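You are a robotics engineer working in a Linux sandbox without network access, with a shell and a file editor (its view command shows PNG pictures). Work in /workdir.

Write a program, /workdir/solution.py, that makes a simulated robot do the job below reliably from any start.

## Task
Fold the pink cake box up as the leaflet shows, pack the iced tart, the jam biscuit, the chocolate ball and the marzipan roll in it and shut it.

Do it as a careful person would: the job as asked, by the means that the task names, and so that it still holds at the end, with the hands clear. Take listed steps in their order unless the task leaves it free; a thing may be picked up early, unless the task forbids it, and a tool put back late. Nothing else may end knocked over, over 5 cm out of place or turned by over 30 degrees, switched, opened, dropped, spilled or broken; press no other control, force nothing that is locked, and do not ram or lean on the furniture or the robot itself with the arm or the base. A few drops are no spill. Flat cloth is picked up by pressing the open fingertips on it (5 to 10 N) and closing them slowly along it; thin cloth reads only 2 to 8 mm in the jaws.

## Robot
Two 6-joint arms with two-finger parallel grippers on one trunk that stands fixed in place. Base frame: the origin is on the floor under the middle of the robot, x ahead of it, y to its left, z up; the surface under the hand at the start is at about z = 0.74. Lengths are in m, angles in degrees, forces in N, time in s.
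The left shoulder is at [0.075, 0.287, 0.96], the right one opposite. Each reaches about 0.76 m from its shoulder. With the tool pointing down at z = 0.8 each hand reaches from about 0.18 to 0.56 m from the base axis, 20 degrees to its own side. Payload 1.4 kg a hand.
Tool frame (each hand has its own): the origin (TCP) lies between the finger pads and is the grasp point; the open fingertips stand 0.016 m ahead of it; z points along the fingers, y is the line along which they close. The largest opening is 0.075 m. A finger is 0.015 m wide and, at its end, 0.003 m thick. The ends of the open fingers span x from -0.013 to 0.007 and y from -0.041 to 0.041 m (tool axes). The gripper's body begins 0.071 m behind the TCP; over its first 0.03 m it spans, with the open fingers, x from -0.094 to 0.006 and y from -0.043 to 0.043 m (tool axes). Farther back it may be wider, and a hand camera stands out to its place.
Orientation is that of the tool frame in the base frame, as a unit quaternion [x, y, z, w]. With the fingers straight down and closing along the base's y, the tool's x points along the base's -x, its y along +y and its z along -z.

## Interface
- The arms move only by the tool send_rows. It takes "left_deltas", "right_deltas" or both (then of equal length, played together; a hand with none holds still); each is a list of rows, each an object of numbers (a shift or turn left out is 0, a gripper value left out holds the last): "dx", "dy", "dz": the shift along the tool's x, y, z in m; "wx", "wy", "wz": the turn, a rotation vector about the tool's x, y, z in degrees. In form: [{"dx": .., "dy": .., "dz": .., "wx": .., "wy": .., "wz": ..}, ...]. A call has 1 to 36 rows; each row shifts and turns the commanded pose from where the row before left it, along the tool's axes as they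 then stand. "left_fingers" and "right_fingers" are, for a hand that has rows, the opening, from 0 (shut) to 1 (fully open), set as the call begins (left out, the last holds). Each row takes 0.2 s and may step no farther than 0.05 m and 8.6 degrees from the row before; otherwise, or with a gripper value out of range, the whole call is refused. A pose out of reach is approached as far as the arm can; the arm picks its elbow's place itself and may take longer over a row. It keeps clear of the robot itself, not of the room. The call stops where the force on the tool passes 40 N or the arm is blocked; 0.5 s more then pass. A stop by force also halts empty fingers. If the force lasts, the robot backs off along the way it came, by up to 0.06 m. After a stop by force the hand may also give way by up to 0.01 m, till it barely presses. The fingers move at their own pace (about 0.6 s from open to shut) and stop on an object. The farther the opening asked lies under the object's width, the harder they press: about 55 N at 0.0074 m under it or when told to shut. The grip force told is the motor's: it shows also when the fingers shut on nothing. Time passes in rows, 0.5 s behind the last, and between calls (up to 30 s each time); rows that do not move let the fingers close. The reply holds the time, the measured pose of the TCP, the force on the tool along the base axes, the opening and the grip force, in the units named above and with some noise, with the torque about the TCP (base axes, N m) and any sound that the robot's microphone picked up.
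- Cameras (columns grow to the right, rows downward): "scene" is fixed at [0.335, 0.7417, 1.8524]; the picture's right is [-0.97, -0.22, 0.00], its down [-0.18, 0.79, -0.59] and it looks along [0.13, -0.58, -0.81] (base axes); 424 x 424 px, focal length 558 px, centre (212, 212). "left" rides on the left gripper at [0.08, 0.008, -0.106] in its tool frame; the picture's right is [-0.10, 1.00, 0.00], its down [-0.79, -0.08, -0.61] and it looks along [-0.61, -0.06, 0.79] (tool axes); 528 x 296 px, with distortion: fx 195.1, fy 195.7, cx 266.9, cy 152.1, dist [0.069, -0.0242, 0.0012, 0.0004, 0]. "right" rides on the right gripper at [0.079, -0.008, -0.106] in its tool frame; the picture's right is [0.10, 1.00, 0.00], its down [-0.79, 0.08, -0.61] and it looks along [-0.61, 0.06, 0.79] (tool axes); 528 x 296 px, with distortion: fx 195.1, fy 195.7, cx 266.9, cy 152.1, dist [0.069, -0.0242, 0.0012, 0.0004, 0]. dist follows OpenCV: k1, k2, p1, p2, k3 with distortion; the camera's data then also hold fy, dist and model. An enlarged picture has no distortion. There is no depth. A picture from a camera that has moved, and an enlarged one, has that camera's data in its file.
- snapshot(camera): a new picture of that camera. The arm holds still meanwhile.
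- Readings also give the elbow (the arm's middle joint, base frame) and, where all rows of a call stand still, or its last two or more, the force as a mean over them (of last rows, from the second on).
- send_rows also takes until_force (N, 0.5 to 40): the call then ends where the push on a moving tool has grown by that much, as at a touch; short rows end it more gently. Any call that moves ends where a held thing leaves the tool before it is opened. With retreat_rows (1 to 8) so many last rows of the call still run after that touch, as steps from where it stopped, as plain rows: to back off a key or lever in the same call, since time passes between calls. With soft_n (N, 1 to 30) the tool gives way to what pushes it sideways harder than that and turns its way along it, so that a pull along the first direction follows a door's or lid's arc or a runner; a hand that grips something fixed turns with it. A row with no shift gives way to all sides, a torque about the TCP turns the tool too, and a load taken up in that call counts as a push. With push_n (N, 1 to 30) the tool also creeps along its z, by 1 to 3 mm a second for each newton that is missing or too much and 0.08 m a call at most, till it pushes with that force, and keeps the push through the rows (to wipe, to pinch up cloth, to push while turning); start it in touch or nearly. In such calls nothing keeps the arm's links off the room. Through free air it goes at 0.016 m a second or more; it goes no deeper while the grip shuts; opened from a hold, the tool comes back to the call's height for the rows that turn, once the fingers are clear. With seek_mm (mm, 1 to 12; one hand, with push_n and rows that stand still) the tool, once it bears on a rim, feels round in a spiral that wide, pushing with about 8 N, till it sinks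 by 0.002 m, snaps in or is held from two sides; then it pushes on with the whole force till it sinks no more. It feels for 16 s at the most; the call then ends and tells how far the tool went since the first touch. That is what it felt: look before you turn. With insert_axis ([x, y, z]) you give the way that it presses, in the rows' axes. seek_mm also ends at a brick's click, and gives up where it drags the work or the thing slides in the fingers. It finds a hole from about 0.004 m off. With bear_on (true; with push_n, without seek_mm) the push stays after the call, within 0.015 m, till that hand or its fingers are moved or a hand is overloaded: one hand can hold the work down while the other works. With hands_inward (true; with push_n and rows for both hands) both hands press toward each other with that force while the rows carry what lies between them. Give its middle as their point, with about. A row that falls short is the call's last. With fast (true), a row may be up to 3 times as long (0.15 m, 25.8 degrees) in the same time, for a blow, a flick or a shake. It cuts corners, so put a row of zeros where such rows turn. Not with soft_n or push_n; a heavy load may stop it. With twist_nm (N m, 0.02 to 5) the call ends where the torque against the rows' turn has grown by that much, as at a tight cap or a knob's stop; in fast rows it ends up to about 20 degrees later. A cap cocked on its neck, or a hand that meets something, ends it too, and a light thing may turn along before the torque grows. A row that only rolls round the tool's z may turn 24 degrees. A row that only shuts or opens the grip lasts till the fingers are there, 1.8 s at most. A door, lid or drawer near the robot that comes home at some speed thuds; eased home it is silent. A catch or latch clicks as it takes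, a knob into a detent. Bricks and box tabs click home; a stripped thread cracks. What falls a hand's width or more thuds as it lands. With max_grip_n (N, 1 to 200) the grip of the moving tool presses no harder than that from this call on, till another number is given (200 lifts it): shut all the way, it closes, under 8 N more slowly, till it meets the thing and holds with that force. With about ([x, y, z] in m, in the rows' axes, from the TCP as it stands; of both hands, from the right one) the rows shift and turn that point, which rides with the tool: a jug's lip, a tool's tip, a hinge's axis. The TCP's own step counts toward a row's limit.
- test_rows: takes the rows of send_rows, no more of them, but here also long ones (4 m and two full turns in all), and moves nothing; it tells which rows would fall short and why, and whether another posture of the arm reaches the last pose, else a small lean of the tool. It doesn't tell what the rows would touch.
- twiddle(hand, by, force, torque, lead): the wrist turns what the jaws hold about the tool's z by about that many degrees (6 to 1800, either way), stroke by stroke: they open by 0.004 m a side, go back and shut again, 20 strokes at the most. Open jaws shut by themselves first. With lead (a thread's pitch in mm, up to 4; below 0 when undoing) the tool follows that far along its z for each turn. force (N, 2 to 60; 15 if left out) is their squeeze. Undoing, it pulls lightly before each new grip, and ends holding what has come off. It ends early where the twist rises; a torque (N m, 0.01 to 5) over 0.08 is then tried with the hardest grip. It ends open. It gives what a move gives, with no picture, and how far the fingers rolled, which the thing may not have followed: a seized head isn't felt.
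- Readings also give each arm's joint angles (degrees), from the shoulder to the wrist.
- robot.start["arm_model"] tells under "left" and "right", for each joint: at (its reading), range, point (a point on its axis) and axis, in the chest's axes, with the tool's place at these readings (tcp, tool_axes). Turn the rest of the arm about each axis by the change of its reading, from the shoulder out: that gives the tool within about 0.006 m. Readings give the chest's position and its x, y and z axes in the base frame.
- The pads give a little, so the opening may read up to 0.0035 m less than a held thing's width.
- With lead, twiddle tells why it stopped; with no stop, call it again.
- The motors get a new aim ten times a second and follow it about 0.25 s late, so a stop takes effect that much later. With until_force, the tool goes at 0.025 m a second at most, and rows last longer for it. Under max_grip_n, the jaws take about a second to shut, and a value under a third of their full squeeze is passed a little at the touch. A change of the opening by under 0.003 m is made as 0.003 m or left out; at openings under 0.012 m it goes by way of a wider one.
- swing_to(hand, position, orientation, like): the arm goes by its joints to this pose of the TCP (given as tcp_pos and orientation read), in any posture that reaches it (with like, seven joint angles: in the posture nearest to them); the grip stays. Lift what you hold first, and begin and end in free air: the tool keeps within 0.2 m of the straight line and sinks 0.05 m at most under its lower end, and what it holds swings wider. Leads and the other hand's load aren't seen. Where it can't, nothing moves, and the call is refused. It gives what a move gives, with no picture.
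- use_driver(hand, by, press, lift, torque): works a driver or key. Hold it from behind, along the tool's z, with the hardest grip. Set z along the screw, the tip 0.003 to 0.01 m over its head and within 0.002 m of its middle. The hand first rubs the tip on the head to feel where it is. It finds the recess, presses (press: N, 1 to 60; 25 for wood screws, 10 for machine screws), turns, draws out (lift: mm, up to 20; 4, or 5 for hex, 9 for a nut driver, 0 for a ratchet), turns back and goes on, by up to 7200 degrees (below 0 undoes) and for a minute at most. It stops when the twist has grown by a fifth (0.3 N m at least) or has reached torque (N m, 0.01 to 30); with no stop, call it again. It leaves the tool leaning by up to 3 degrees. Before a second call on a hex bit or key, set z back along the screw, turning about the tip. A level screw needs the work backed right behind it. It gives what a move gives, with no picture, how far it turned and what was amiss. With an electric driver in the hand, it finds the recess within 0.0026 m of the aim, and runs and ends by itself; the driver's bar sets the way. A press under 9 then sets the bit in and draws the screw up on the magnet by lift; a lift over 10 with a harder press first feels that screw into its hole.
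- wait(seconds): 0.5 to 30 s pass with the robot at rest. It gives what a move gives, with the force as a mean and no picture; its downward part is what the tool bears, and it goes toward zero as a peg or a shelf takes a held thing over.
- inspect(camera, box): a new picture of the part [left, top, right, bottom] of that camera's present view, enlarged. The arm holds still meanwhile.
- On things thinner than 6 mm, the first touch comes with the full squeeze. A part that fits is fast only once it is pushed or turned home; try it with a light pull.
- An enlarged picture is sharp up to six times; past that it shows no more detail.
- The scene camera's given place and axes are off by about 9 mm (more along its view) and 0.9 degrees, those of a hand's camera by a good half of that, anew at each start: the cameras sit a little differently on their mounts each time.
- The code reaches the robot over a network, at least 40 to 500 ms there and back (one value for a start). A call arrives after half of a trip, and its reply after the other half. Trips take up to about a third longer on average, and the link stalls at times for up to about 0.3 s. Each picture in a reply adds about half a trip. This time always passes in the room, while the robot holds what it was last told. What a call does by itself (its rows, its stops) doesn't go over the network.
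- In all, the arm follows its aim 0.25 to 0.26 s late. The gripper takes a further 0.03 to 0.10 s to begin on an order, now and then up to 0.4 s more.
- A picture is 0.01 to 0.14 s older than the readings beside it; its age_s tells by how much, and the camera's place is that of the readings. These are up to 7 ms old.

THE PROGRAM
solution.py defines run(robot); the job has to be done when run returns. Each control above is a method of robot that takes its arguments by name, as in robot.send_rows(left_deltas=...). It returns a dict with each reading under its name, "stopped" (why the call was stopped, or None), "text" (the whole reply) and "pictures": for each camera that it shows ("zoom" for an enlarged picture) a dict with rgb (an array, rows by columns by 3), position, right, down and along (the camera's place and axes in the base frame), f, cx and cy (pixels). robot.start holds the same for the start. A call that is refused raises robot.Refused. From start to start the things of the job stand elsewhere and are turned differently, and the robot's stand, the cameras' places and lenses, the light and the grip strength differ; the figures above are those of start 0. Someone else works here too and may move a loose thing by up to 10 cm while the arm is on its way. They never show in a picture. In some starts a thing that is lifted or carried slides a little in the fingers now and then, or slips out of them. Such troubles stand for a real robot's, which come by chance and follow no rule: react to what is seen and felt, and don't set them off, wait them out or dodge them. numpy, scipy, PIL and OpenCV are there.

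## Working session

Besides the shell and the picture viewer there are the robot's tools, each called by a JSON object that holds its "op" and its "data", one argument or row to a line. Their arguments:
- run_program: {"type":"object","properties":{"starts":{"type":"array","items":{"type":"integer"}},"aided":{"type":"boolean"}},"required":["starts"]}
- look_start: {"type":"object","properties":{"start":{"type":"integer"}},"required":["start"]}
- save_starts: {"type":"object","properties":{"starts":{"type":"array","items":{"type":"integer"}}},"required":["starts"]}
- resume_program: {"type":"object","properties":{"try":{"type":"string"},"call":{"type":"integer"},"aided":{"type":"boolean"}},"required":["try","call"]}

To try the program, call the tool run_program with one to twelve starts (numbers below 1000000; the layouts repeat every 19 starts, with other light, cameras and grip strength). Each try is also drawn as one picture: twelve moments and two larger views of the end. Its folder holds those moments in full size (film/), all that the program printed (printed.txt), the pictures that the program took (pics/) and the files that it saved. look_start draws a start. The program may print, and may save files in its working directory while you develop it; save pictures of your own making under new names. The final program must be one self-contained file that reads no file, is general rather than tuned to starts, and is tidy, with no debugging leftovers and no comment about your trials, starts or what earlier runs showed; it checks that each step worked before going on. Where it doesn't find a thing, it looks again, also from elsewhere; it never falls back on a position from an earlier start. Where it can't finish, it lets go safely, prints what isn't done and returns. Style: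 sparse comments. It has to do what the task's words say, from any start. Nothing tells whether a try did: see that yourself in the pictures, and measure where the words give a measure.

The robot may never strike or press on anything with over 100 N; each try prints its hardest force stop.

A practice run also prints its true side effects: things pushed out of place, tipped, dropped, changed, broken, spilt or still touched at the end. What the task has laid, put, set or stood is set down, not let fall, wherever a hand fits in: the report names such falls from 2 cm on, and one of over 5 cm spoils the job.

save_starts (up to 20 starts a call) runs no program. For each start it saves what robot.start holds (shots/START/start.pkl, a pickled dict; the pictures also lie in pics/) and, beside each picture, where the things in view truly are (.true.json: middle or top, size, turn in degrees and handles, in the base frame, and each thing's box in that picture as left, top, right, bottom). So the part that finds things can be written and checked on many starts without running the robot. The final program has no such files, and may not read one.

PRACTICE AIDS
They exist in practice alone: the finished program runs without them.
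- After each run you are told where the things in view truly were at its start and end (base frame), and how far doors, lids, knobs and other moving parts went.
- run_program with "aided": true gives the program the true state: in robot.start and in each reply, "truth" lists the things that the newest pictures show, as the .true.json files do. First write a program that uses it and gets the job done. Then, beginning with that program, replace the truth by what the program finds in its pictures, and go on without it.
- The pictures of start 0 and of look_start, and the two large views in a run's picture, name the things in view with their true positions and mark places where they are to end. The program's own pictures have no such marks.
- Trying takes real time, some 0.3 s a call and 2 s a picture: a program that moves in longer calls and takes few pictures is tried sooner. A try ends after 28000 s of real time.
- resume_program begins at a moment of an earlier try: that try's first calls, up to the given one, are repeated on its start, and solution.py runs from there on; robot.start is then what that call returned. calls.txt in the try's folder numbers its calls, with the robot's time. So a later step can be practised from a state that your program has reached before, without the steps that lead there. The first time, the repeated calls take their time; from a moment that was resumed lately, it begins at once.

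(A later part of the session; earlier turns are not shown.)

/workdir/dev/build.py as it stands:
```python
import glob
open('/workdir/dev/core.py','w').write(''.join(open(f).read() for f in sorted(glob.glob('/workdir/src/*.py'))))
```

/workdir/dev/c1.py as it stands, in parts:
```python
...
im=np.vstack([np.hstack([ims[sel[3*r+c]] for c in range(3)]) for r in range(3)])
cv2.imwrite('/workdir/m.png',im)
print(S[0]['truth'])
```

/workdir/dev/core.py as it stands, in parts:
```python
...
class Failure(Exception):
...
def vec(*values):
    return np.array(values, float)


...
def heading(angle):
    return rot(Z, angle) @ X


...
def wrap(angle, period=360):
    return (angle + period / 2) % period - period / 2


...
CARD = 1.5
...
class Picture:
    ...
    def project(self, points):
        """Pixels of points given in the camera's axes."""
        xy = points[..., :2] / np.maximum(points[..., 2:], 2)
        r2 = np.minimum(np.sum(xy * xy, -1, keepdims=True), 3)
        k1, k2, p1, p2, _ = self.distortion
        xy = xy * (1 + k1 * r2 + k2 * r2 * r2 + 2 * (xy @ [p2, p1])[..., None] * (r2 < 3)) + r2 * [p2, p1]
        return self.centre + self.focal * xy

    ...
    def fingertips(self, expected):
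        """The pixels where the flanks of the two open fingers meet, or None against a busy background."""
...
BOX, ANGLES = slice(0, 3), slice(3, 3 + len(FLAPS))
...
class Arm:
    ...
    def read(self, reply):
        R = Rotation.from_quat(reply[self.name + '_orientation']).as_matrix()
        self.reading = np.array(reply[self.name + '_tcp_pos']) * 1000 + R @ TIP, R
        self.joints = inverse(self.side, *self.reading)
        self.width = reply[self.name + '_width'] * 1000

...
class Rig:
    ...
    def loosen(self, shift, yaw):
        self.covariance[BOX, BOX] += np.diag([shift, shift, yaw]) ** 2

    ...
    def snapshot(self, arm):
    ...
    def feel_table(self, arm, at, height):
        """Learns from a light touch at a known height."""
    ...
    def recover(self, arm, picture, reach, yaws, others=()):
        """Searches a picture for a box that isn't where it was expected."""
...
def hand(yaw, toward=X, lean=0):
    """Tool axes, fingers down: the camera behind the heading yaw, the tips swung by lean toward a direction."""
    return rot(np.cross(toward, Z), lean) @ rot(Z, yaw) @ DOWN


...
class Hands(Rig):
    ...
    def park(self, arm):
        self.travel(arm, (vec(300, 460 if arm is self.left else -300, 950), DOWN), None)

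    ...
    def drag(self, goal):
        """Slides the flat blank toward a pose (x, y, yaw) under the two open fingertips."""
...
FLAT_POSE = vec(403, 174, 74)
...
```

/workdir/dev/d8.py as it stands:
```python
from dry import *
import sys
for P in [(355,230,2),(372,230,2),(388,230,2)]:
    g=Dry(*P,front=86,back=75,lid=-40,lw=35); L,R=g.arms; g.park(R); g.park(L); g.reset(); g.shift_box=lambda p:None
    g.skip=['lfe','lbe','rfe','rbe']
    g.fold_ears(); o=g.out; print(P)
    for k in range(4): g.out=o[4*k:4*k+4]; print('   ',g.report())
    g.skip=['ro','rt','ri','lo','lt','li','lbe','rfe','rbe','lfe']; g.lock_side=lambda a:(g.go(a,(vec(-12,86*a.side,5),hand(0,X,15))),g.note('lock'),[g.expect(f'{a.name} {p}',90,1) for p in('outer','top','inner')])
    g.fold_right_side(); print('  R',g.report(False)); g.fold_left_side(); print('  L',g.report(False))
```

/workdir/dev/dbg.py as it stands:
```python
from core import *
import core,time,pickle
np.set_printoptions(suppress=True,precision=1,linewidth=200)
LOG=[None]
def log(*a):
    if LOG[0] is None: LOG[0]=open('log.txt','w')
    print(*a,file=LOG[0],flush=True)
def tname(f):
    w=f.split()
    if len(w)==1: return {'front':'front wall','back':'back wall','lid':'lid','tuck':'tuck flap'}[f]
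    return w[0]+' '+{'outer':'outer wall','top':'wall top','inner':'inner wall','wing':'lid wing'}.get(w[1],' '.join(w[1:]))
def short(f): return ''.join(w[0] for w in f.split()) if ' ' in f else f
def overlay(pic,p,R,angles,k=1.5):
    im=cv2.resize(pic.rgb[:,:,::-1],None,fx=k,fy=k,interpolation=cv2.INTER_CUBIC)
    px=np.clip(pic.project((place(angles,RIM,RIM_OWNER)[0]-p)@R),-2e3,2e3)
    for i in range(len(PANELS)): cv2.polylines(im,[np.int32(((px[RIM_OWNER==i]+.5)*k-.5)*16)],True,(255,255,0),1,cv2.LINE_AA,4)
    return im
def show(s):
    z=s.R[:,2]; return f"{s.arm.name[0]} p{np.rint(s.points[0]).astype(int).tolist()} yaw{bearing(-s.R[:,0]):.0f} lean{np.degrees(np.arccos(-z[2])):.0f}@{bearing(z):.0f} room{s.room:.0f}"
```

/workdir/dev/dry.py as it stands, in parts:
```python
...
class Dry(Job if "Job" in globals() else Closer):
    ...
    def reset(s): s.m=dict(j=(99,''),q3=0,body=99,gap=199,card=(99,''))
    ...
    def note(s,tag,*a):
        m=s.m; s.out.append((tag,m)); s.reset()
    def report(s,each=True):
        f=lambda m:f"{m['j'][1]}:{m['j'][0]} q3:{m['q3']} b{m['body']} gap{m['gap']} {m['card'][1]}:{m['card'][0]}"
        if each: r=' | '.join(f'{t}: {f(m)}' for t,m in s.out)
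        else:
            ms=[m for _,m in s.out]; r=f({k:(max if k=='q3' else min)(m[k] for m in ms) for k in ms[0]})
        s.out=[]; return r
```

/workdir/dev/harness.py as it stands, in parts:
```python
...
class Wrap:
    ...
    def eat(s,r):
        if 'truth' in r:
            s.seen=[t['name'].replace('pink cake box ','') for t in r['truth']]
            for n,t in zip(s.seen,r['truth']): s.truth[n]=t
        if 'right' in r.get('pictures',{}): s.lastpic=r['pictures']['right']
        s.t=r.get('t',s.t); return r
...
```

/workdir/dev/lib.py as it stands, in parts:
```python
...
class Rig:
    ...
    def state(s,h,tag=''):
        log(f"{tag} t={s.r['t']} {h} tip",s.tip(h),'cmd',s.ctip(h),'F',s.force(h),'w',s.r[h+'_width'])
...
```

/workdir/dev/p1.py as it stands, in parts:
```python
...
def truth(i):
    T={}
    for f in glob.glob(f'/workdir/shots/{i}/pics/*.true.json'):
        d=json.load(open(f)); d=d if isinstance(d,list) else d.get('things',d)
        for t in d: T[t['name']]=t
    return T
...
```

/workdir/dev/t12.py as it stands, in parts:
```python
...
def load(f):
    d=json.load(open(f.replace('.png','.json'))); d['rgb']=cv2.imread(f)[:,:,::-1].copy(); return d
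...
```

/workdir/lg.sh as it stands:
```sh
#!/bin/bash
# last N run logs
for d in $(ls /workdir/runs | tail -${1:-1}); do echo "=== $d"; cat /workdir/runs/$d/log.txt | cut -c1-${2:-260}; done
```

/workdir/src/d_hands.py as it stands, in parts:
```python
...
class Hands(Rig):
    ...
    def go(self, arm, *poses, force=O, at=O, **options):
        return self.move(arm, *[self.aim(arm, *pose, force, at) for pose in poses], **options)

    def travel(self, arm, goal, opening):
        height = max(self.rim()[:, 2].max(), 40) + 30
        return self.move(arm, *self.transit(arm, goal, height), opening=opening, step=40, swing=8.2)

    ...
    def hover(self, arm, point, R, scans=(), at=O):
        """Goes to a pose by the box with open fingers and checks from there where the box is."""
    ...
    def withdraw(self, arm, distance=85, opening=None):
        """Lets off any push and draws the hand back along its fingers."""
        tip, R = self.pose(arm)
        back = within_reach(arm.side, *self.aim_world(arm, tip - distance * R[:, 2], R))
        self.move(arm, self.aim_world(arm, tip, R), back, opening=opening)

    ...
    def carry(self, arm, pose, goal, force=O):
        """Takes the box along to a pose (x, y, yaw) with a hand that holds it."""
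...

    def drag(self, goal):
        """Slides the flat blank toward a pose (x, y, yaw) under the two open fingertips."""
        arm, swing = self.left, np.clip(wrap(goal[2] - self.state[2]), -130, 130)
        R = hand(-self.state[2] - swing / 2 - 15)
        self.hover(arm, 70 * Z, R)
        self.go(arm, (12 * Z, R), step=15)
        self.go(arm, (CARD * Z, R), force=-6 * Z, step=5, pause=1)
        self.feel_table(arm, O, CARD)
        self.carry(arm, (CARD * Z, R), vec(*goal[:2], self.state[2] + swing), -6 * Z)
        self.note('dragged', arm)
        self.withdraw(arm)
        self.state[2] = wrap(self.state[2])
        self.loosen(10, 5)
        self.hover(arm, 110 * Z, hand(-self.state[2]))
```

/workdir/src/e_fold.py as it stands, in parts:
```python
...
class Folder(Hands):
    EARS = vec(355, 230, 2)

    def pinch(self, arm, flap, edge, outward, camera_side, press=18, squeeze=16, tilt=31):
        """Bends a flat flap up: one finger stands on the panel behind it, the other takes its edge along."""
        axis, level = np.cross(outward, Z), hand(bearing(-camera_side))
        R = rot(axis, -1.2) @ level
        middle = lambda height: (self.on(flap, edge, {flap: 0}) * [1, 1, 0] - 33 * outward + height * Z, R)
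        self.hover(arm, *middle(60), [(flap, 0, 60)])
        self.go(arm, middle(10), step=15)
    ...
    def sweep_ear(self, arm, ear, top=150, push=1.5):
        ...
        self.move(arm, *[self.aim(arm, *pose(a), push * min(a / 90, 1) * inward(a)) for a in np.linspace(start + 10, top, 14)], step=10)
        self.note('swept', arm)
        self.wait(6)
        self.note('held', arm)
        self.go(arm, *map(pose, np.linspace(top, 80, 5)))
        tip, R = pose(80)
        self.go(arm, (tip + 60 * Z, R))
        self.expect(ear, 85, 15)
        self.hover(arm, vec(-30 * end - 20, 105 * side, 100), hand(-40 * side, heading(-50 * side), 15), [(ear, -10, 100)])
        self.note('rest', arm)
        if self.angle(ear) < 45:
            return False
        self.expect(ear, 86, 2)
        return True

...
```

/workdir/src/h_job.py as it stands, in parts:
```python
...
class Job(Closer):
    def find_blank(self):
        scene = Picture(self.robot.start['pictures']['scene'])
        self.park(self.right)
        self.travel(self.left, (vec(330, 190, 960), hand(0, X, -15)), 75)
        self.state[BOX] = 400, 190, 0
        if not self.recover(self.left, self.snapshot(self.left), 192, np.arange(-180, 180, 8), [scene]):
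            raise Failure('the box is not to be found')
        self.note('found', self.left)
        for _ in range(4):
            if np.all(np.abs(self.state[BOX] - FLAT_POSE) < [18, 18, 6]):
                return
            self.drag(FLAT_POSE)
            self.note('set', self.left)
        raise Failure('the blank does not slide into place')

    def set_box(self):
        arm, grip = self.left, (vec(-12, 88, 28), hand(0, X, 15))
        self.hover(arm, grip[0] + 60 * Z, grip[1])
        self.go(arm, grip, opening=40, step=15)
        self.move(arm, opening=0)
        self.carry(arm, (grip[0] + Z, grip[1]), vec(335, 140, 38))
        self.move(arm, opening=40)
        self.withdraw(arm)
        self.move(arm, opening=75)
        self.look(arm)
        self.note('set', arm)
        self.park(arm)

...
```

```bash
cd /workdir; python3 - <<'EOF'
p='src/e_fold.py'; s=open(p).read()
s=s.replace("vec(-30 * end - 20, 105 * side, 100), hand(-40 * side, heading(-50 * side), 15)","vec(30 - 20 * end, 110 * side, 130), hand(-68 * side, heading(-70 * side), 25)")
s=s.replace("EARS = vec(355, 230, 2)","EARS = vec(370, 230, 2)")
open(p,'w').write(s)
EOF
python3 dev/build.py; cd dev; sed -i 's/for P in .*/for P in [(370,230,2)]:/' d8.py; python3 d8.py; cat > d9.py <<'EOF'
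from dry import *
from p1 import truth
for i in range(19):
    t=truth(i)['pink cake box']; g=Dry(*np.array(t['centre'][:2])*1e3,wrap(t['yaw']+90)); g.park(g.right); g.park(g.left); g.reset()
    g.drag(FLAT_POSE); g.note('x'); print(i,g.report(False),end=' ; ')
EOF
python3 d9.py
```

```text
(370, 230, 2)
    behind: lJ4:15 q3:147 b25 gap108 lid:19 | swept: lJ3:30 q3:145 b50 gap74 front:15 | held: :99 q3:0 b99 gap199 :99 | rest: lJ4:24 q3:129 b99 gap74 front:15
    behind: lJ4:11 q3:102 b99 gap92 lw:6 | swept: lJ6:22 q3:124 b99 gap61 lw:11 | held: :99 q3:0 b99 gap199 :99 | rest: lJ4:27 q3:124 b99 gap61 lw:15
    behind: lJ4:12 q3:127 b9 gap80 front:18 | swept: rJ3:27 q3:119 b31 gap13 front:15 | held: :99 q3:0 b99 gap199 :99 | rest: rJ3:7 q3:86 b99 gap13 front:15
    behind: rJ3:7 q3:105 b99 gap115 rw:7 | swept: rJ3:26 q3:99 b99 gap21 rw:12 | held: :99 q3:0 b99 gap199 :99 | rest: rJ3:18 q3:88 b99 gap21 back:23
  R rJ4:5 q3:148 b62 gap44 rw:1
  L lJ4:10 q3:153 b13 gap24 lw:-19
0 lJ4:15 q3:121 b86 gap199 table:64 ; 1 lJ4:16 q3:115 b84 gap199 table:64 ; 2 lJ4:16 q3:122 b77 gap199 table:64 ; 3 lJ4:16 q3:119 b72 gap199 table:64 ; 4 lJ4:16 q3:119 b54 gap199 table:64 ; 5 lJ4:15 q3:118 b88 gap199 table:64 ; 6 lJ4:16 q3:127 b61 gap199 table:64 ; 7 lJ4:16 q3:126 b79 gap199 table:64 ; 8 lJ4:16 q3:125 b82 gap199 table:64 ; 9 lJ4:16 q3:123 b83 gap199 table:64 ; 10 lJ4:16 q3:130 b71 gap199 table:64 ; 11 lJ4:16 q3:125 b76 gap199 table:64 ; 12 lJ4:16 q3:125 b76 gap199 table:64 ; 13 lJ4:16 q3:121 b72 gap199 table:64 ; 14 lJ4:16 q3:122 b84 gap199 table:64 ; 15 lJ4:16 q3:123 b79 gap199 table:64 ; 16 lJ4:15 q3:121 b85 gap199 table:64 ; 17 lJ4:16 q3:122 b83 gap199 table:64 ; 18 lJ4:15 q3:122 b84 gap199 table:64 ; 
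```

{"op": "run_program", "data": {
  "starts": [0,13,5],
  "aided": true
}}

```text
start 0: the program ran to its end; ended at 24 s after 14 calls; force stops 0; side effects: none; picture: runs/059_start0/film.png
truly, at the start (base frame, m): pink cake box middle [0.407, 0.15, 0.741], turned -84.0 degrees; iced tart middle [0.486, -0.153, 0.756], turned -41.0 degrees; pink cake box inside top [0.411, 0.15, 0.742], turned -84.0 degrees; jam biscuit middle [0.558, -0.216, 0.756], turned -41.0 degrees; chocolate ball middle [0.407, -0.244, 0.759], turned -41.0 degrees; marzipan roll middle [0.48, -0.307, 0.756], turned -35.0 degrees; cake sheet middle [0.483, -0.23, 0.744], turned -41.0 degrees; pink cake box front wall middle [0.323, 0.141, 0.741], turned to 0.0 degrees (shut 90.0, open 0.0); pink cake box right front ear middle [0.337, 0.028, 0.741], turned to -0.0 degrees (shut 90.0, open 0.0); pink cake box left front ear middle [0.312, 0.254, 0.741], turned to -0.0 degrees (shut 90.0, open 0.0); pink cake box right inner wall middle [0.426, -0.022, 0.741], turned to 0.0 degrees (shut 90.0, open 0.0); pink cake box right outer wall middle [0.42, 0.034, 0.741], turned to -0.0 degrees (shut 90.0, open 0.0); pink cake box right wall top middle [0.423, 0.005, 0.741], turned to 0.0 degrees (shut 90.0, open 0.0); pink cake box left outer wall middle [0.394, 0.266, 0.741], turned to -0.0 degrees (shut 90.0, open 0.0); pink cake box left wall top middle [0.391, 0.294, 0.741], turned to 0.0 degrees (shut 90.0, open 0.0); pink cake box back wall middle [0.491, 0.159, 0.741], turned to -0.0 degrees (shut 90.0, open 0.0)
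truly, at the end (base frame, m): pink cake box middle [0.407, 0.17, 0.741], turned -83.0 degrees; iced tart middle [0.486, -0.153, 0.756], turned -41.0 degrees; pink cake box inside top [0.411, 0.17, 0.742], turned -83.0 degrees; jam biscuit middle [0.558, -0.216, 0.756], turned -41.0 degrees; chocolate ball middle [0.407, -0.244, 0.759], turned -41.0 degrees; marzipan roll middle [0.48, -0.307, 0.756], turned -35.0 degrees; pink cake box back wall middle [0.491, 0.18, 0.741], turned to 0.0 degrees (shut 90.0, open 0.0); pink cake box front wall middle [0.323, 0.16, 0.741], turned to 0.2 degrees (shut 90.0, open 0.0); pink cake box left outer wall middle [0.393, 0.286, 0.741], turned to 0.0 degrees (shut 90.0, open 0.0); pink cake box right outer wall middle [0.421, 0.054, 0.741], turned to 0.2 degrees (shut 90.0, open 0.0); pink cake box left back ear middle [0.476, 0.293, 0.741], turned to 0.2 degrees (shut 90.0, open 0.0); pink cake box left front ear middle [0.311, 0.273, 0.741], turned to 0.0 degrees (shut 90.0, open 0.0); pink cake box left wall top middle [0.39, 0.314, 0.741], turned to 0.0 degrees (shut 90.0, open 0.0); pink cake box right back ear middle [0.503, 0.066, 0.741], turned to 0.0 degrees (shut 90.0, open 0.0); pink cake box right front ear middle [0.338, 0.047, 0.741], turned to 0.0 degrees (shut 90.0, open 0.0); pink cake box right wall top middle [0.424, 0.025, 0.741], turned to 0.0 degrees (shut 90.0, open 0.0)
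truly, parts that move: pink cake box front wall turns from 90 (shut) to 0 (open) degrees: 0 at the start, 0 to 0.2 on the way, 0.2 at the end; pink cake box right front ear turns from 90 (shut) to 0 (open) degrees: -0 at the start, -0 to -0 on the way, 0 at the end; pink cake box left front ear turns from 90 (shut) to 0 (open) degrees: -0 at the start, -0 to -0 on the way, 0 at the end; pink cake box right inner wall turns from 90 (shut) to 0 (open) degrees: 0 at the start, 0 to 0 on the way, 0 at the end; pink cake box right outer wall turns from 90 (shut) to 0 (open) degrees: -0 at the start, -0 to 0.2 on the way, 0.2 at the end; pink cake box right wall top turns from 90 (shut) to 0 (open) degrees: 0 at the start, 0 to 0 on the way, 0 at the end; pink cake box left outer wall turns from 90 (shut) to 0 (open) degrees: -0 at the start, -0 to -0 on the way, 0 at the end; pink cake box left wall top turns from 90 (shut) to 0 (open) degrees: 0 at the start, 0 to 0 on the way, 0 at the end
FAILED in find_blank

start 13: the program ran to its end; ended at 31 s after 15 calls; force stops 0; side effects: none; picture: runs/059_start13/film.png
truly, at the start (base frame, m): pink cake box middle [0.364, 0.221, 0.741], turned -141.0 degrees; iced tart middle [0.468, -0.179, 0.756], turned -45.0 degrees; pink cake box inside top [0.366, 0.217, 0.742], turned -141.0 degrees; jam biscuit middle [0.536, -0.247, 0.756], turned -45.0 degrees; chocolate ball middle [0.384, -0.265, 0.759], turned -45.0 degrees; marzipan roll middle [0.452, -0.332, 0.756], turned -39.0 degrees; pink cake box right back ear middle [0.328, 0.084, 0.741], turned to 0.0 degrees (shut 90.0, open 0.0); pink cake box right outer wall middle [0.273, 0.146, 0.741], turned to -0.0 degrees (shut 90.0,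 open 0.0); pink cake box right wall top middle [0.251, 0.128, 0.741], turned to 0.0 degrees (shut 90.0, open 0.0); pink cake box right inner wall middle [0.23, 0.111, 0.741], turned to 0.0 degrees (shut 90.0, open 0.0); pink cake box back wall middle [0.417, 0.155, 0.741], turned to -0.0 degrees (shut 90.0, open 0.0); pink cake box right lid wing middle [0.393, 0.024, 0.741], turned to 0.0 degrees (shut 90.0, open 0.0); pink cake box right front ear middle [0.223, 0.212, 0.741], turned to -0.0 degrees (shut 90.0, open 0.0); pink cake box lid middle [0.47, 0.091, 0.741], turned to 0.0 degrees (shut 90.0, open 0.0); pink cake box front wall middle [0.31, 0.286, 0.741], turned to 0.0 degrees (shut 90.0, open 0.0); pink cake box left back ear middle [0.505, 0.229, 0.741], turned to 0.0 degrees (shut 90.0, open 0.0)
truly, at the end (base frame, m): pink cake box middle [0.427, 0.19, 0.741], turned -136.0 degrees; iced tart middle [0.468, -0.179, 0.756], turned -45.0 degrees; pink cake box inside top [0.43, 0.187, 0.742], turned -136.0 degrees; jam biscuit middle [0.536, -0.247, 0.756], turned -45.0 degrees; chocolate ball middle [0.384, -0.265, 0.759], turned -45.0 degrees; marzipan roll middle [0.452, -0.332, 0.756], turned -39.0 degrees; pink cake box front wall middle [0.368, 0.25, 0.741], turned to 0.2 degrees (shut 90.0, open 0.0); pink cake box back wall middle [0.486, 0.129, 0.741], turned to -0.0 degrees (shut 90.0, open 0.0); pink cake box right outer wall middle [0.343, 0.108, 0.741], turned to 0.1 degrees (shut 90.0, open 0.0); pink cake box right wall top middle [0.323, 0.089, 0.741], turned to 0.0 degrees (shut 90.0, open 0.0); pink cake box right back ear middle [0.403, 0.051, 0.741], turned to 0.0 degrees (shut 90.0, open 0.0); pink cake box left outer wall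 middle [0.511, 0.271, 0.741], turned to 0.1 degrees (shut 90.0, open 0.0); pink cake box right inner wall middle [0.303, 0.069, 0.741], turned to 0.0 degrees (shut 90.0, open 0.0); pink cake box left front ear middle [0.451, 0.329, 0.741], turned to 0.0 degrees (shut 90.0, open 0.0); pink cake box left back ear middle [0.566, 0.21, 0.741], turned to 0.0 degrees (shut 90.0, open 0.0); pink cake box left wall top middle [0.531, 0.291, 0.741], turned to -0.0 degrees (shut 90.0, open 0.0)
truly, parts that move: pink cake box right back ear turns from 90 (shut) to 0 (open) degrees: 0 at the start, 0 to 0 on the way, 0 at the end; pink cake box right outer wall turns from 90 (shut) to 0 (open) degrees: -0 at the start, -0 to 0.1 on the way, 0.1 at the end; pink cake box right wall top turns from 90 (shut) to 0 (open) degrees: 0 at the start, 0 to 0 on the way, 0 at the end; pink cake box right inner wall turns from 90 (shut) to 0 (open) degrees: 0 at the start, 0 to 0 on the way, 0 at the end; pink cake box back wall turns from 90 (shut) to 0 (open) degrees: -0 at the start, -0 to -0 on the way, -0 at the end; pink cake box right lid wing turns from 90 (shut) to 0 (open) degrees: 0 at the start, 0 to 0 on the way, 0 at the end; pink cake box right front ear turns from 90 (shut) to 0 (open) degrees: -0 at the start, -0 to -0 on the way, 0 at the end; pink cake box lid turns from 90 (shut) to 0 (open) degrees: 0 at the start, 0 to 0 on the way, 0 at the end
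FAILED in find_blank

start 5: the program ran to its end; ended at 79 s after 43 calls; force stops 0; side effects: none; picture: runs/059_start5/film.png
truly, at the start (base frame, m): pink cake box middle [0.488, 0.182, 0.741], turned -62.0 degrees; iced tart middle [0.53, -0.366, 0.756], turned 103.0 degrees; pink cake box inside top [0.492, 0.184, 0.742], turned -62.0 degrees; jam biscuit middle [0.509, -0.273, 0.756], turned 103.0 degrees; chocolate ball middle [0.647, -0.34, 0.759], turned 103.0 degrees; marzipan roll middle [0.626, -0.246, 0.756], turned 109.0 degrees; pink cake box front wall middle [0.414, 0.142, 0.741], turned to 0.0 degrees (shut 90.0, open 0.0); pink cake box right front ear middle [0.47, 0.042, 0.741], turned to -0.0 degrees (shut 90.0, open 0.0); pink cake box left front ear middle [0.361, 0.243, 0.741], turned to -0.0 degrees (shut 90.0, open 0.0); pink cake box right outer wall middle [0.544, 0.079, 0.741], turned to -0.0 degrees (shut 90.0, open 0.0); cake sheet middle [0.578, -0.306, 0.744], turned 103.0 degrees; pink cake box right wall top middle [0.557, 0.054, 0.741], turned to 0.0 degrees (shut 90.0, open 0.0); pink cake box left outer wall middle [0.433, 0.285, 0.741], turned to -0.0 degrees (shut 90.0, open 0.0); pink cake box right inner wall middle [0.571, 0.029, 0.741], turned to 0.0 degrees (shut 90.0, open 0.0); pink cake box left wall top middle [0.419, 0.31, 0.741], turned to 0.0 degrees (shut 90.0, open 0.0); pink cake box left inner wall middle [0.406, 0.334, 0.741], turned to 0.0 degrees (shut 90.0, open 0.0)
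truly, at the end (base frame, m): pink cake box middle [0.394, 0.173, 0.741], turned -62.0 degrees; iced tart middle [0.53, -0.366, 0.756], turned 103.0 degrees; pink cake box inside top [0.398, 0.174, 0.742], turned -62.0 degrees; jam biscuit middle [0.509, -0.273, 0.756], turned 103.0 degrees; chocolate ball middle [0.647, -0.34, 0.759], turned 103.0 degrees; marzipan roll middle [0.626, -0.246, 0.756], turned 109.0 degrees; pink cake box front wall middle [0.32, 0.133, 0.741], turned to 0.2 degrees (shut 90.0, open 0.0); pink cake box back wall middle [0.469, 0.213, 0.741], turned to -0.0 degrees (shut 90.0, open 0.0); pink cake box left outer wall middle [0.339, 0.276, 0.741], turned to 0.0 degrees (shut 90.0, open 0.0); pink cake box right outer wall middle [0.449, 0.069, 0.741], turned to 0.2 degrees (shut 90.0, open 0.0); pink cake box left front ear middle [0.267, 0.234, 0.741], turned to 0.3 degrees (shut 90.0, open 0.0); pink cake box right front ear middle [0.375, 0.033, 0.741], turned to 0.1 degrees (shut 90.0, open 0.0); pink cake box left wall top middle [0.325, 0.301, 0.741], turned to 0.1 degrees (shut 90.0, open 0.0); pink cake box left back ear middle [0.413, 0.312, 0.741], turned to 0.2 degrees (shut 90.0, open 0.0); pink cake box right back ear middle [0.521, 0.111, 0.741], turned to 0.2 degrees (shut 90.0, open 0.0); pink cake box right wall top middle [0.463, 0.045, 0.741], turned to 0.1 degrees (shut 90.0, open 0.0)
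truly, parts that move: pink cake box front wall turns from 90 (shut) to 0 (open) degrees: 0 at the start, 0 to 0.2 on the way, 0.2 at the end; pink cake box right front ear turns from 90 (shut) to 0 (open) degrees: -0 at the start, -0 to 0.1 on the way, 0.1 at the end; pink cake box left front ear turns from 90 (shut) to 0 (open) degrees: -0 at the start, -0 to 0.3 on the way, 0.3 at the end; pink cake box right outer wall turns from 90 (shut) to 0 (open) degrees: -0 at the start, -0 to 0.2 on the way, 0.2 at the end; pink cake box right wall top turns from 90 (shut) to 0 (open) degrees: 0 at the start, 0 to 0.1 on the way, 0.1 at the end; pink cake box left outer wall turns from 90 (shut) to 0 (open) degrees: -0 at the start, -0 to 0.1 on the way, 0 at the end; pink cake box right inner wall turns from 90 (shut) to 0 (open) degrees: 0 at the start, 0 to 0 on the way, 0 at the end; pink cake box left wall top turns from 90 (shut) to 0 (open) degrees: 0 at the start, 0 to 0.1 on the way, 0.1 at the end
FAILED in find_blank
```

```bash
cd /workdir; cut -c1-160 runs/059_start13/log.txt | head -8; python3 - <<'EOF'
p='src/d_hands.py'; s=open(p).read()
a=s.index('    def drag(')
s=s[:a]+'''    def drag(self, goal, force=12):
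        """Slides the flat blank toward a pose (x, y, yaw) under the two open fingertips."""
        arm, swing = self.left, np.clip(wrap(goal[2] - self.state[2]), -130, 130)
        spot, R = vec(0, 117, CARD), hand(-90 if self.state[2] + swing / 2 > -15 else 90)
        self.hover(arm, spot + 70 * Z, R)
        self.go(arm, (spot + 12 * Z, R), step=15)
        self.go(arm, (spot, R), force=-5 * Z, step=5, pause=1)
        self.feel_table(arm, O, CARD)
        self.carry(arm, (spot, R), vec(*goal[:2], self.state[2] + swing), -force * Z)
        self.note('dragged', arm)
        self.withdraw(arm)
        self.state[2] = wrap(self.state[2])
        self.loosen(10, 5)
        self.hover(arm, 130 * Z, hand(-self.state[2]))
'''
open(p,'w').write(s)
EOF
python3 dev/build.py; cd dev; python3 d9.py
```

```text
4 4s found l [ 15.9 -32.6 212.7] f [0. 0. 0.] w75 |  | [364 221 -51]  [360 226 -51]
8 16s touch -0.0 |  | [364 221 -51]  [357 220 -51]
11 25s dragged l [-0.9 33.9  3.9] f [-0.7 -3.3 -9.2] w74 |  | [427 190 -46]  [403 174  74]
  look#14 l ok=False shift 0.3 q 32 [0.07, 0.15]
File "/workdir/dev/harness.py", line 90, in drive
    try: getattr(g,step)()
         ~~~~~~~~~~~~~~~^^
  File "/workdir/dev/core.py", line 1355, in find_blank
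0 lJ4:16 q3:140 b27 gap199 table:64 ; 1 lJ4:16 q3:139 b27 gap199 table:64 ; 2 lJ6:4 q3:140 b27 gap199 table:64 ; 3 lJ4:16 q3:143 b22 gap199 table:64 ; 4 lJ4:16 q3:146 b8 gap199 table:64 ; 5 lJ4:16 q3:140 b27 gap199 table:64 ; 6 lJ4:17 q3:147 b23 gap199 table:64 ; 7 lJ6:6 q3:140 b27 gap199 table:64 ; 8 lJ4:17 q3:140 b27 gap199 table:64 ; 9 lJ4:17 q3:140 b27 gap199 table:64 ; 10 lJ4:16 q3:141 b26 gap199 table:64 ; 11 lJ6:-5 q3:140 b27 gap199 table:64 ; 12 lJ6:-3 q3:140 b27 gap199 table:64 ; 13 lJ6:-27 q3:140 b27 gap199 table:64 ; 14 lJ4:17 q3:140 b27 gap199 table:64 ; 15 lJ6:7 q3:140 b27 gap199 table:64 ; 16 lJ4:16 q3:140 b27 gap199 table:64 ; 17 lJ4:17 q3:140 b27 gap199 table:64 ; 18 lJ4:16 q3:140 b27 gap199 table:64 ; 
```

```bash
cd /workdir; python3 - <<'EOF'
p='src/d_hands.py'; s=open(p).read()
a=s.index('    def drag(')
s=s[:a]+'''    def drag(self, goal, force=12):
        """Slides the flat blank toward a pose (x, y, yaw) under the two open fingertips."""
        arm, swing = self.left, np.clip(wrap(goal[2] - self.state[2]), -130, 130)
        yaw = min((-120, -60, 60, 120), key=lambda yaw: abs(wrap(self.state[2] + swing / 2 + yaw + 15)))
        spot, R = vec(0, 117, CARD), hand(yaw)
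        self.hover(arm, spot + 70 * Z, R)
        self.go(arm, (spot + 12 * Z, R), step=15)
        self.go(arm, (spot, R), force=-5 * Z, step=5, pause=1)
        self.feel_table(arm, O, CARD)
        self.carry(arm, (spot, R), vec(*goal[:2], self.state[2] + swing), -force * Z)
        self.note('dragged', arm)
        self.withdraw(arm)
'''
open(p,'w').write(s)
p='src/h_job.py'; s=open(p).read()
a=s.index("    def find_blank"); b=s.index("    def set_box")
s=s[:a]+'''    def survey(self):
        """Searches the table for the box from above, from several places if need be."""
        for place_ in ((330, 190), (330, 330), (400, 60), (430, 220)):
            self.travel(self.left, (vec(*place_, 960), hand(0, X, -15)), 75)
            scene = Picture(self.robot.snapshot(camera='scene')['pictures']['scene'])
            self.state[:2] = 400, place_[1]
            if self.recover(self.left, self.snapshot(self.left), 192, np.arange(-180, 180, 8), [scene]):
                self.note('found', self.left)
                return
        raise Failure('the box is not to be found')

    def find_blank(self):
        self.park(self.right)
        for _ in range(5):
            self.survey()
            if np.all(np.abs(self.state[BOX] - FLAT_POSE) < [20, 20, 7]):
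                return
            self.drag(FLAT_POSE)
        raise Failure('the blank does not slide into place')

'''+s[b:]
open(p,'w').write(s)
EOF
python3 dev/build.py; cd dev; python3 d9.py
```

```text
0 lJ4:16 q3:136 b26 gap199 table:64 ; 1 lJ4:16 q3:136 b26 gap199 table:64 ; 2 lJ4:16 q3:136 b26 gap199 table:64 ; 3 lJ4:16 q3:141 b4 gap199 table:64 ; 4 lJ4:16 q3:145 b-20 gap199 table:64 ; 5 lJ4:16 q3:136 b26 gap199 table:64 ; 6 lJ4:17 q3:142 b13 gap199 table:64 ; 7 lJ4:16 q3:136 b22 gap199 table:64 ; 8 lJ4:17 q3:136 b21 gap199 table:64 ; 9 lJ4:17 q3:136 b22 gap199 table:64 ; 10 lJ4:16 q3:136 b16 gap199 table:64 ; 11 lJ4:16 q3:136 b25 gap199 table:64 ; 12 lJ4:16 q3:136 b24 gap199 table:64 ; 13 lJ6:5 q3:136 b26 gap199 table:64 ; 14 lJ4:17 q3:136 b26 gap199 table:64 ; 15 lJ4:16 q3:136 b26 gap199 table:64 ; 16 lJ4:16 q3:136 b26 gap199 table:64 ; 17 lJ4:17 q3:136 b22 gap199 table:64 ; 18 lJ4:15 q3:136 b26 gap199 table:64 ; 
```

{"op": "run_program", "data": {
  "starts": [0,13],
  "aided": true
}}

```text
start 0: the program ran to its end; ended at 90 s after 57 calls; force stops 0; side effects: none; picture: runs/060_start0/film.png
truly, at the start (base frame, m): pink cake box middle [0.407, 0.15, 0.741], turned -84.0 degrees; iced tart middle [0.486, -0.153, 0.756], turned -41.0 degrees; pink cake box inside top [0.411, 0.15, 0.742], turned -84.0 degrees; jam biscuit middle [0.558, -0.216, 0.756], turned -41.0 degrees; chocolate ball middle [0.407, -0.244, 0.759], turned -41.0 degrees; marzipan roll middle [0.48, -0.307, 0.756], turned -35.0 degrees; cake sheet middle [0.483, -0.23, 0.744], turned -41.0 degrees; pink cake box front wall middle [0.323, 0.141, 0.741], turned to 0.0 degrees (shut 90.0, open 0.0); pink cake box right front ear middle [0.337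, 0.028, 0.741], turned to -0.0 degrees (shut 90.0, open 0.0); pink cake box left front ear middle [0.312, 0.254, 0.741], turned to -0.0 degrees (shut 90.0, open 0.0); pink cake box right inner wall middle [0.426, -0.022, 0.741], turned to 0.0 degrees (shut 90.0, open 0.0); pink cake box right outer wall middle [0.42, 0.034, 0.741], turned to -0.0 degrees (shut 90.0, open 0.0); pink cake box right wall top middle [0.423, 0.005, 0.741], turned to 0.0 degrees (shut 90.0, open 0.0); pink cake box left outer wall middle [0.394, 0.266, 0.741], turned to -0.0 degrees (shut 90.0, open 0.0); pink cake box left wall top middle [0.391, 0.294, 0.741], turned to 0.0 degrees (shut 90.0, open 0.0); pink cake box back wall middle [0.491, 0.159, 0.741], turned to -0.0 degrees (shut 90.0, open 0.0)
truly, at the end (base frame, m): pink cake box middle [0.402, 0.17, 0.741], turned -30.0 degrees; iced tart middle [0.486, -0.153, 0.756], turned -41.0 degrees; pink cake box inside top [0.404, 0.173, 0.742], turned -30.0 degrees; jam biscuit middle [0.558, -0.216, 0.756], turned -41.0 degrees; chocolate ball middle [0.407, -0.244, 0.759], turned -41.0 degrees; marzipan roll middle [0.48, -0.307, 0.756], turned -35.0 degrees; pink cake box left outer wall middle [0.301, 0.228, 0.741], turned to 0.0 degrees (shut 90.0, open 0.0); pink cake box left wall top middle [0.277, 0.242, 0.741], turned to 1.1 degrees (shut 90.0, open 0.0); pink cake box left inner wall middle [0.252, 0.256, 0.742], turned to 0.6 degrees (shut 90.0, open 0.0); pink cake box left front ear middle [0.262, 0.155, 0.741], turned to 0.5 degrees (shut 90.0, open 0.0); pink cake box left back ear middle [0.345, 0.299, 0.741], turned to 0.5 degrees (shut 90.0, open 0.0); pink cake box front wall middle [0.36, 0.097, 0.741], turned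 to 0.2 degrees (shut 90.0, open 0.0); pink cake box back wall middle [0.445, 0.243, 0.741], turned to -0.0 degrees (shut 90.0, open 0.0); pink cake box left lid wing middle [0.399, 0.368, 0.741], turned to 0.4 degrees (shut 90.0, open 0.0); pink cake box lid middle [0.486, 0.315, 0.741], turned to 0.0 degrees (shut 90.0, open 0.0); pink cake box right outer wall middle [0.504, 0.111, 0.741], turned to -0.2 degrees (shut 90.0, open 0.0)
truly, parts that move: pink cake box front wall turns from 90 (shut) to 0 (open) degrees: 0 at the start, 0 to 0.2 on the way, 0.2 at the end; pink cake box right front ear turns from 90 (shut) to 0 (open) degrees: -0 at the start, -0 to -0 on the way, 0 at the end; pink cake box left front ear turns from 90 (shut) to 0 (open) degrees: -0 at the start, -0 to 0.5 on the way, 0.5 at the end; pink cake box right inner wall turns from 90 (shut) to 0 (open) degrees: 0 at the start, 0 to 0 on the way, 0 at the end; pink cake box right outer wall turns from 90 (shut) to 0 (open) degrees: -0 at the start, -0.4 to -0 on the way, -0.2 at the end; pink cake box right wall top turns from 90 (shut) to 0 (open) degrees: 0 at the start, 0 to 0 on the way, 0 at the end; pink cake box left outer wall turns from 90 (shut) to 0 (open) degrees: -0 at the start, -0 to 0.2 on the way, 0 at the end; pink cake box left wall top turns from 90 (shut) to 0 (open) degrees: 0 at the start, 0 to 1.1 on the way, 1.1 at the end
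FAILED in find_blank

start 13: the program ran to its end; ended at 113 s after 58 calls; force stops 0; side effects: none; picture: runs/060_start13/film.png
truly, at the start (base frame, m): pink cake box middle [0.364, 0.221, 0.741], turned -141.0 degrees; iced tart middle [0.468, -0.179, 0.756], turned -45.0 degrees; pink cake box inside top [0.366, 0.217, 0.742], turned -141.0 degrees; jam biscuit middle [0.536, -0.247, 0.756], turned -45.0 degrees; chocolate ball middle [0.384, -0.265, 0.759], turned -45.0 degrees; marzipan roll middle [0.452, -0.332, 0.756], turned -39.0 degrees; pink cake box right back ear middle [0.328, 0.084, 0.741], turned to 0.0 degrees (shut 90.0, open 0.0); pink cake box right outer wall middle [0.273, 0.146, 0.741], turned to -0.0 degrees (shut 90.0, open 0.0); pink cake box right wall top middle [0.251, 0.128, 0.741], turned to 0.0 degrees (shut 90.0, open 0.0); pink cake box right inner wall middle [0.23, 0.111, 0.741], turned to 0.0 degrees (shut 90.0, open 0.0); pink cake box back wall middle [0.417, 0.155, 0.741], turned to -0.0 degrees (shut 90.0, open 0.0); pink cake box right lid wing middle [0.393, 0.024, 0.741], turned to 0.0 degrees (shut 90.0, open 0.0); pink cake box right front ear middle [0.223, 0.212, 0.741], turned to -0.0 degrees (shut 90.0, open 0.0); pink cake box lid middle [0.47, 0.091, 0.741], turned to 0.0 degrees (shut 90.0, open 0.0); pink cake box front wall middle [0.31, 0.286, 0.741], turned to 0.0 degrees (shut 90.0, open 0.0); pink cake box left back ear middle [0.505, 0.229, 0.741], turned to 0.0 degrees (shut 90.0, open 0.0)
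truly, at the end (base frame, m): pink cake box middle [0.389, 0.15, 0.741], turned -42.0 degrees; iced tart middle [0.468, -0.179, 0.756], turned -45.0 degrees; pink cake box inside top [0.392, 0.153, 0.742], turned -42.0 degrees; jam biscuit middle [0.536, -0.247, 0.756], turned -45.0 degrees; chocolate ball middle [0.384, -0.265, 0.759], turned -45.0 degrees; marzipan roll middle [0.452, -0.332, 0.756], turned -39.0 degrees; pink cake box left outer wall middle [0.303, 0.229, 0.741], turned to 0.0 degrees (shut 90.0, open 0.0); pink cake box left wall top middle [0.282, 0.248, 0.741], turned to -0.0 degrees (shut 90.0, open 0.0); pink cake box left inner wall middle [0.261, 0.266, 0.741], turned to 0.5 degrees (shut 90.0, open 0.0); pink cake box left front ear middle [0.249, 0.165, 0.741], turned to 0.5 degrees (shut 90.0, open 0.0); pink cake box left back ear middle [0.361, 0.288, 0.741], turned to 0.4 degrees (shut 90.0, open 0.0); pink cake box front wall middle [0.333, 0.088, 0.741], turned to 0.4 degrees (shut 90.0, open 0.0); pink cake box back wall middle [0.446, 0.212, 0.741], turned to 0.0 degrees (shut 90.0, open 0.0); pink cake box left lid wing middle [0.429, 0.344, 0.741], turned to 0.3 degrees (shut 90.0, open 0.0); pink cake box lid middle [0.502, 0.274, 0.741], turned to -0.0 degrees (shut 90.0, open 0.0); pink cake box right outer wall middle [0.476, 0.071, 0.741], turned to -0.1 degrees (shut 90.0, open 0.0)
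truly, parts that move: pink cake box right back ear turns from 90 (shut) to 0 (open) degrees: 0 at the start, 0 to 0.3 on the way, 0.3 at the end; pink cake box right outer wall turns from 90 (shut) to 0 (open) degrees: -0 at the start, -0.1 to 0.2 on the way, -0.1 at the end; pink cake box right wall top turns from 90 (shut) to 0 (open) degrees: 0 at the start, -0.2 to 0 on the way, -0.2 at the end; pink cake box right inner wall turns from 90 (shut) to 0 (open) degrees: 0 at the start, 0 to 0 on the way, 0 at the end; pink cake box back wall turns from 90 (shut) to 0 (open) degrees: -0 at the start, -0 to 0.2 on the way, 0 at the end; pink cake box right lid wing turns from 90 (shut) to 0 (open) degrees: 0 at the start, 0 to 0 on the way, 0 at the end; pink cake box right front ear turns from 90 (shut) to 0 (open) degrees: -0 at the start, -0 to 0.4 on the way, 0.3 at the end; pink cake box lid turns from 90 (shut) to 0 (open) degrees: 0 at the start, 0 to 0 on the way, -0 at the end
FAILED in find_blank
```

```bash
cd /workdir; ./lg.sh 2 160 | grep -v "^ *\(File\|try\|~\|raise\)"
```

```text
=== 060_start0
5 3s found l [-55.7  41.5 214.7] f [-0.  0.  0.] w75 |  | [407 150   6]  [404 147   5]
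9 14s touch 0.1 |  | [407 150   6]  [402 146   6]
11 20s dragged l [  7.6 119.6   2. ] f [ -1.   -0.3 -13.5] w74 |  | [393 119  36]  [403 174  75]
16 24s found l [  4.  79. 214.] f [0. 0. 0.] w75 |  | [393 119  36]  [385 114  36]
20 34s touch -0.3 |  | [393 119  36]  [385 114  36]
22 38s dragged l [ 26.4 117.1   4.3] f [ -4.3  -0.4 -16.3] w74 |  | [393 147  45]  [403 174  74]
27 42s found l [ -1.8  61.  210.9] f [-0.  0.  0.] w75 |  | [393 147  45]  [385 141  44]
31 52s touch 0.1 |  | [393 147  45]  [384 141  44]
33 55s dragged l [ 23.1 124.8   4.7] f [ -4.2  -0.8 -16.4] w74 |  | [396 162  52]  [403 174  74]
38 59s found l [-13.3  53.6 214.5] f [-0.  0.  0.] w75 |  | [396 162  52]  [388 156  51]
42 69s touch -0.2 |  | [396 162  52]  [388 156  51]
44 72s dragged l [ 21.6 122.3   4.1] f [ -3.5  -0.6 -16.1] w74 |  | [400 169  56]  [403 174  74]
49 76s found l [-11.6  52.9 212.3] f [-0.  0.  0.] w75 |  | [400 169  56]  [391 161  55]
53 86s touch 0.3 |  | [400 169  56]  [391 161  54]
55 88s dragged l [ 14.8 120.    3.1] f [ -2.4  -0.5 -15.2] w74 |  | [403 170  60]  [403 174  74]
Traceback (most recent call last):
core.Failure: the blank does not slide into place

=== 060_start13
5 4s found l [ 15.8 -32.5 212.5] f [0. 0. 0.] w75 |  | [364 221 -51]  [360 224 -51]
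9 18s touch -0.2 |  | [364 221 -51]  [358 222 -51]
12 27s dragged l [ 21.1 121.9   4.1] f [ -4.3  -0.7 -16.2] w74 |  | [318 136 -25]  [403 174  74]
17 31s found l [  5.5  57.  213.3] f [-0.  0.  0.] w75 |  | [318 136 -25]  [311 139 -25]
21 43s touch -0.2 |  | [318 136 -25]  [310 137 -24]
23 51s dragged l [  8.8 126.7   1.6] f [ -1.8  -1.1 -14.5] w74 |  | [368  98  20]  [403 174  75]
28 55s found l [ 12.2  89.2 213.4] f [-0.  0.  0.] w75 |  | [368  98  20]  [360  99  20]
32 66s touch -0.4 |  | [368  98  20]  [359  99  20]
34 72s dragged l [  7.6 123.6   1.5] f [ -1.5  -0.8 -13.4] w74 |  | [379 100  29]  [403 174  74]
39 75s found l [ 19.1  90.4 210.9] f [-0.  0. -0.] w75 |  | [379 100  29]  [368 102  30]
43 86s touch -0.4 |  | [379 100  29]  [368 102  30]
45 92s dragged l [ 25.1 123.9   3.8] f [ -4.5  -1.  -16.4] w74 |  | [387 135  41]  [403 174  74]
50 96s found l [  7.9  65.1 211.8] f [-0.  0. -0.] w75 |  | [387 135  41]  [376 137  41]
54 106s touch -0.0 |  | [387 135  41]  [377 137  41]
56 110s dragged l [ 25.1 127.7   4.6] f [ -4.7  -1.1 -16.5] w74 |  | [389 150  48]  [403 174  74]
Traceback (most recent call last):
core.Failure: the blank does not slide into place
```

```bash
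cd /workdir/dev; cat > o2.py <<'EOF'
from dbg import *
ims=[]
for i in range(19):
    p=Picture(pickle.load(open(f'/workdir/shots/{i}/start.pkl','rb'))['pictures']['scene'])
    y,x=np.meshgrid(np.arange(600,-500,-4.),np.arange(900,100,-4.))
    px=p.project((np.stack([x,y,0*x+740],-1)-p.position)@p.axes).astype(np.float32)
    im=cv2.remap(p.rgb[:,:,::-1].copy(),px[...,0],px[...,1],cv2.INTER_LINEAR)
    cv2.rectangle(im,((600-550)//4,(900-640)//4),((600-32)//4,(900-180)//4),(0,255,0)); cv2.putText(im,str(i),(3,15),0,.6,(0,255,255),2); ims.append(im)
ims.append(0*im)
cv2.imwrite('/workdir/m.png',np.vstack([np.hstack(ims[5*r:5*r+5]) for r in range(4)]))
EOF
python3 o2.py
```

```text
(no output)
```

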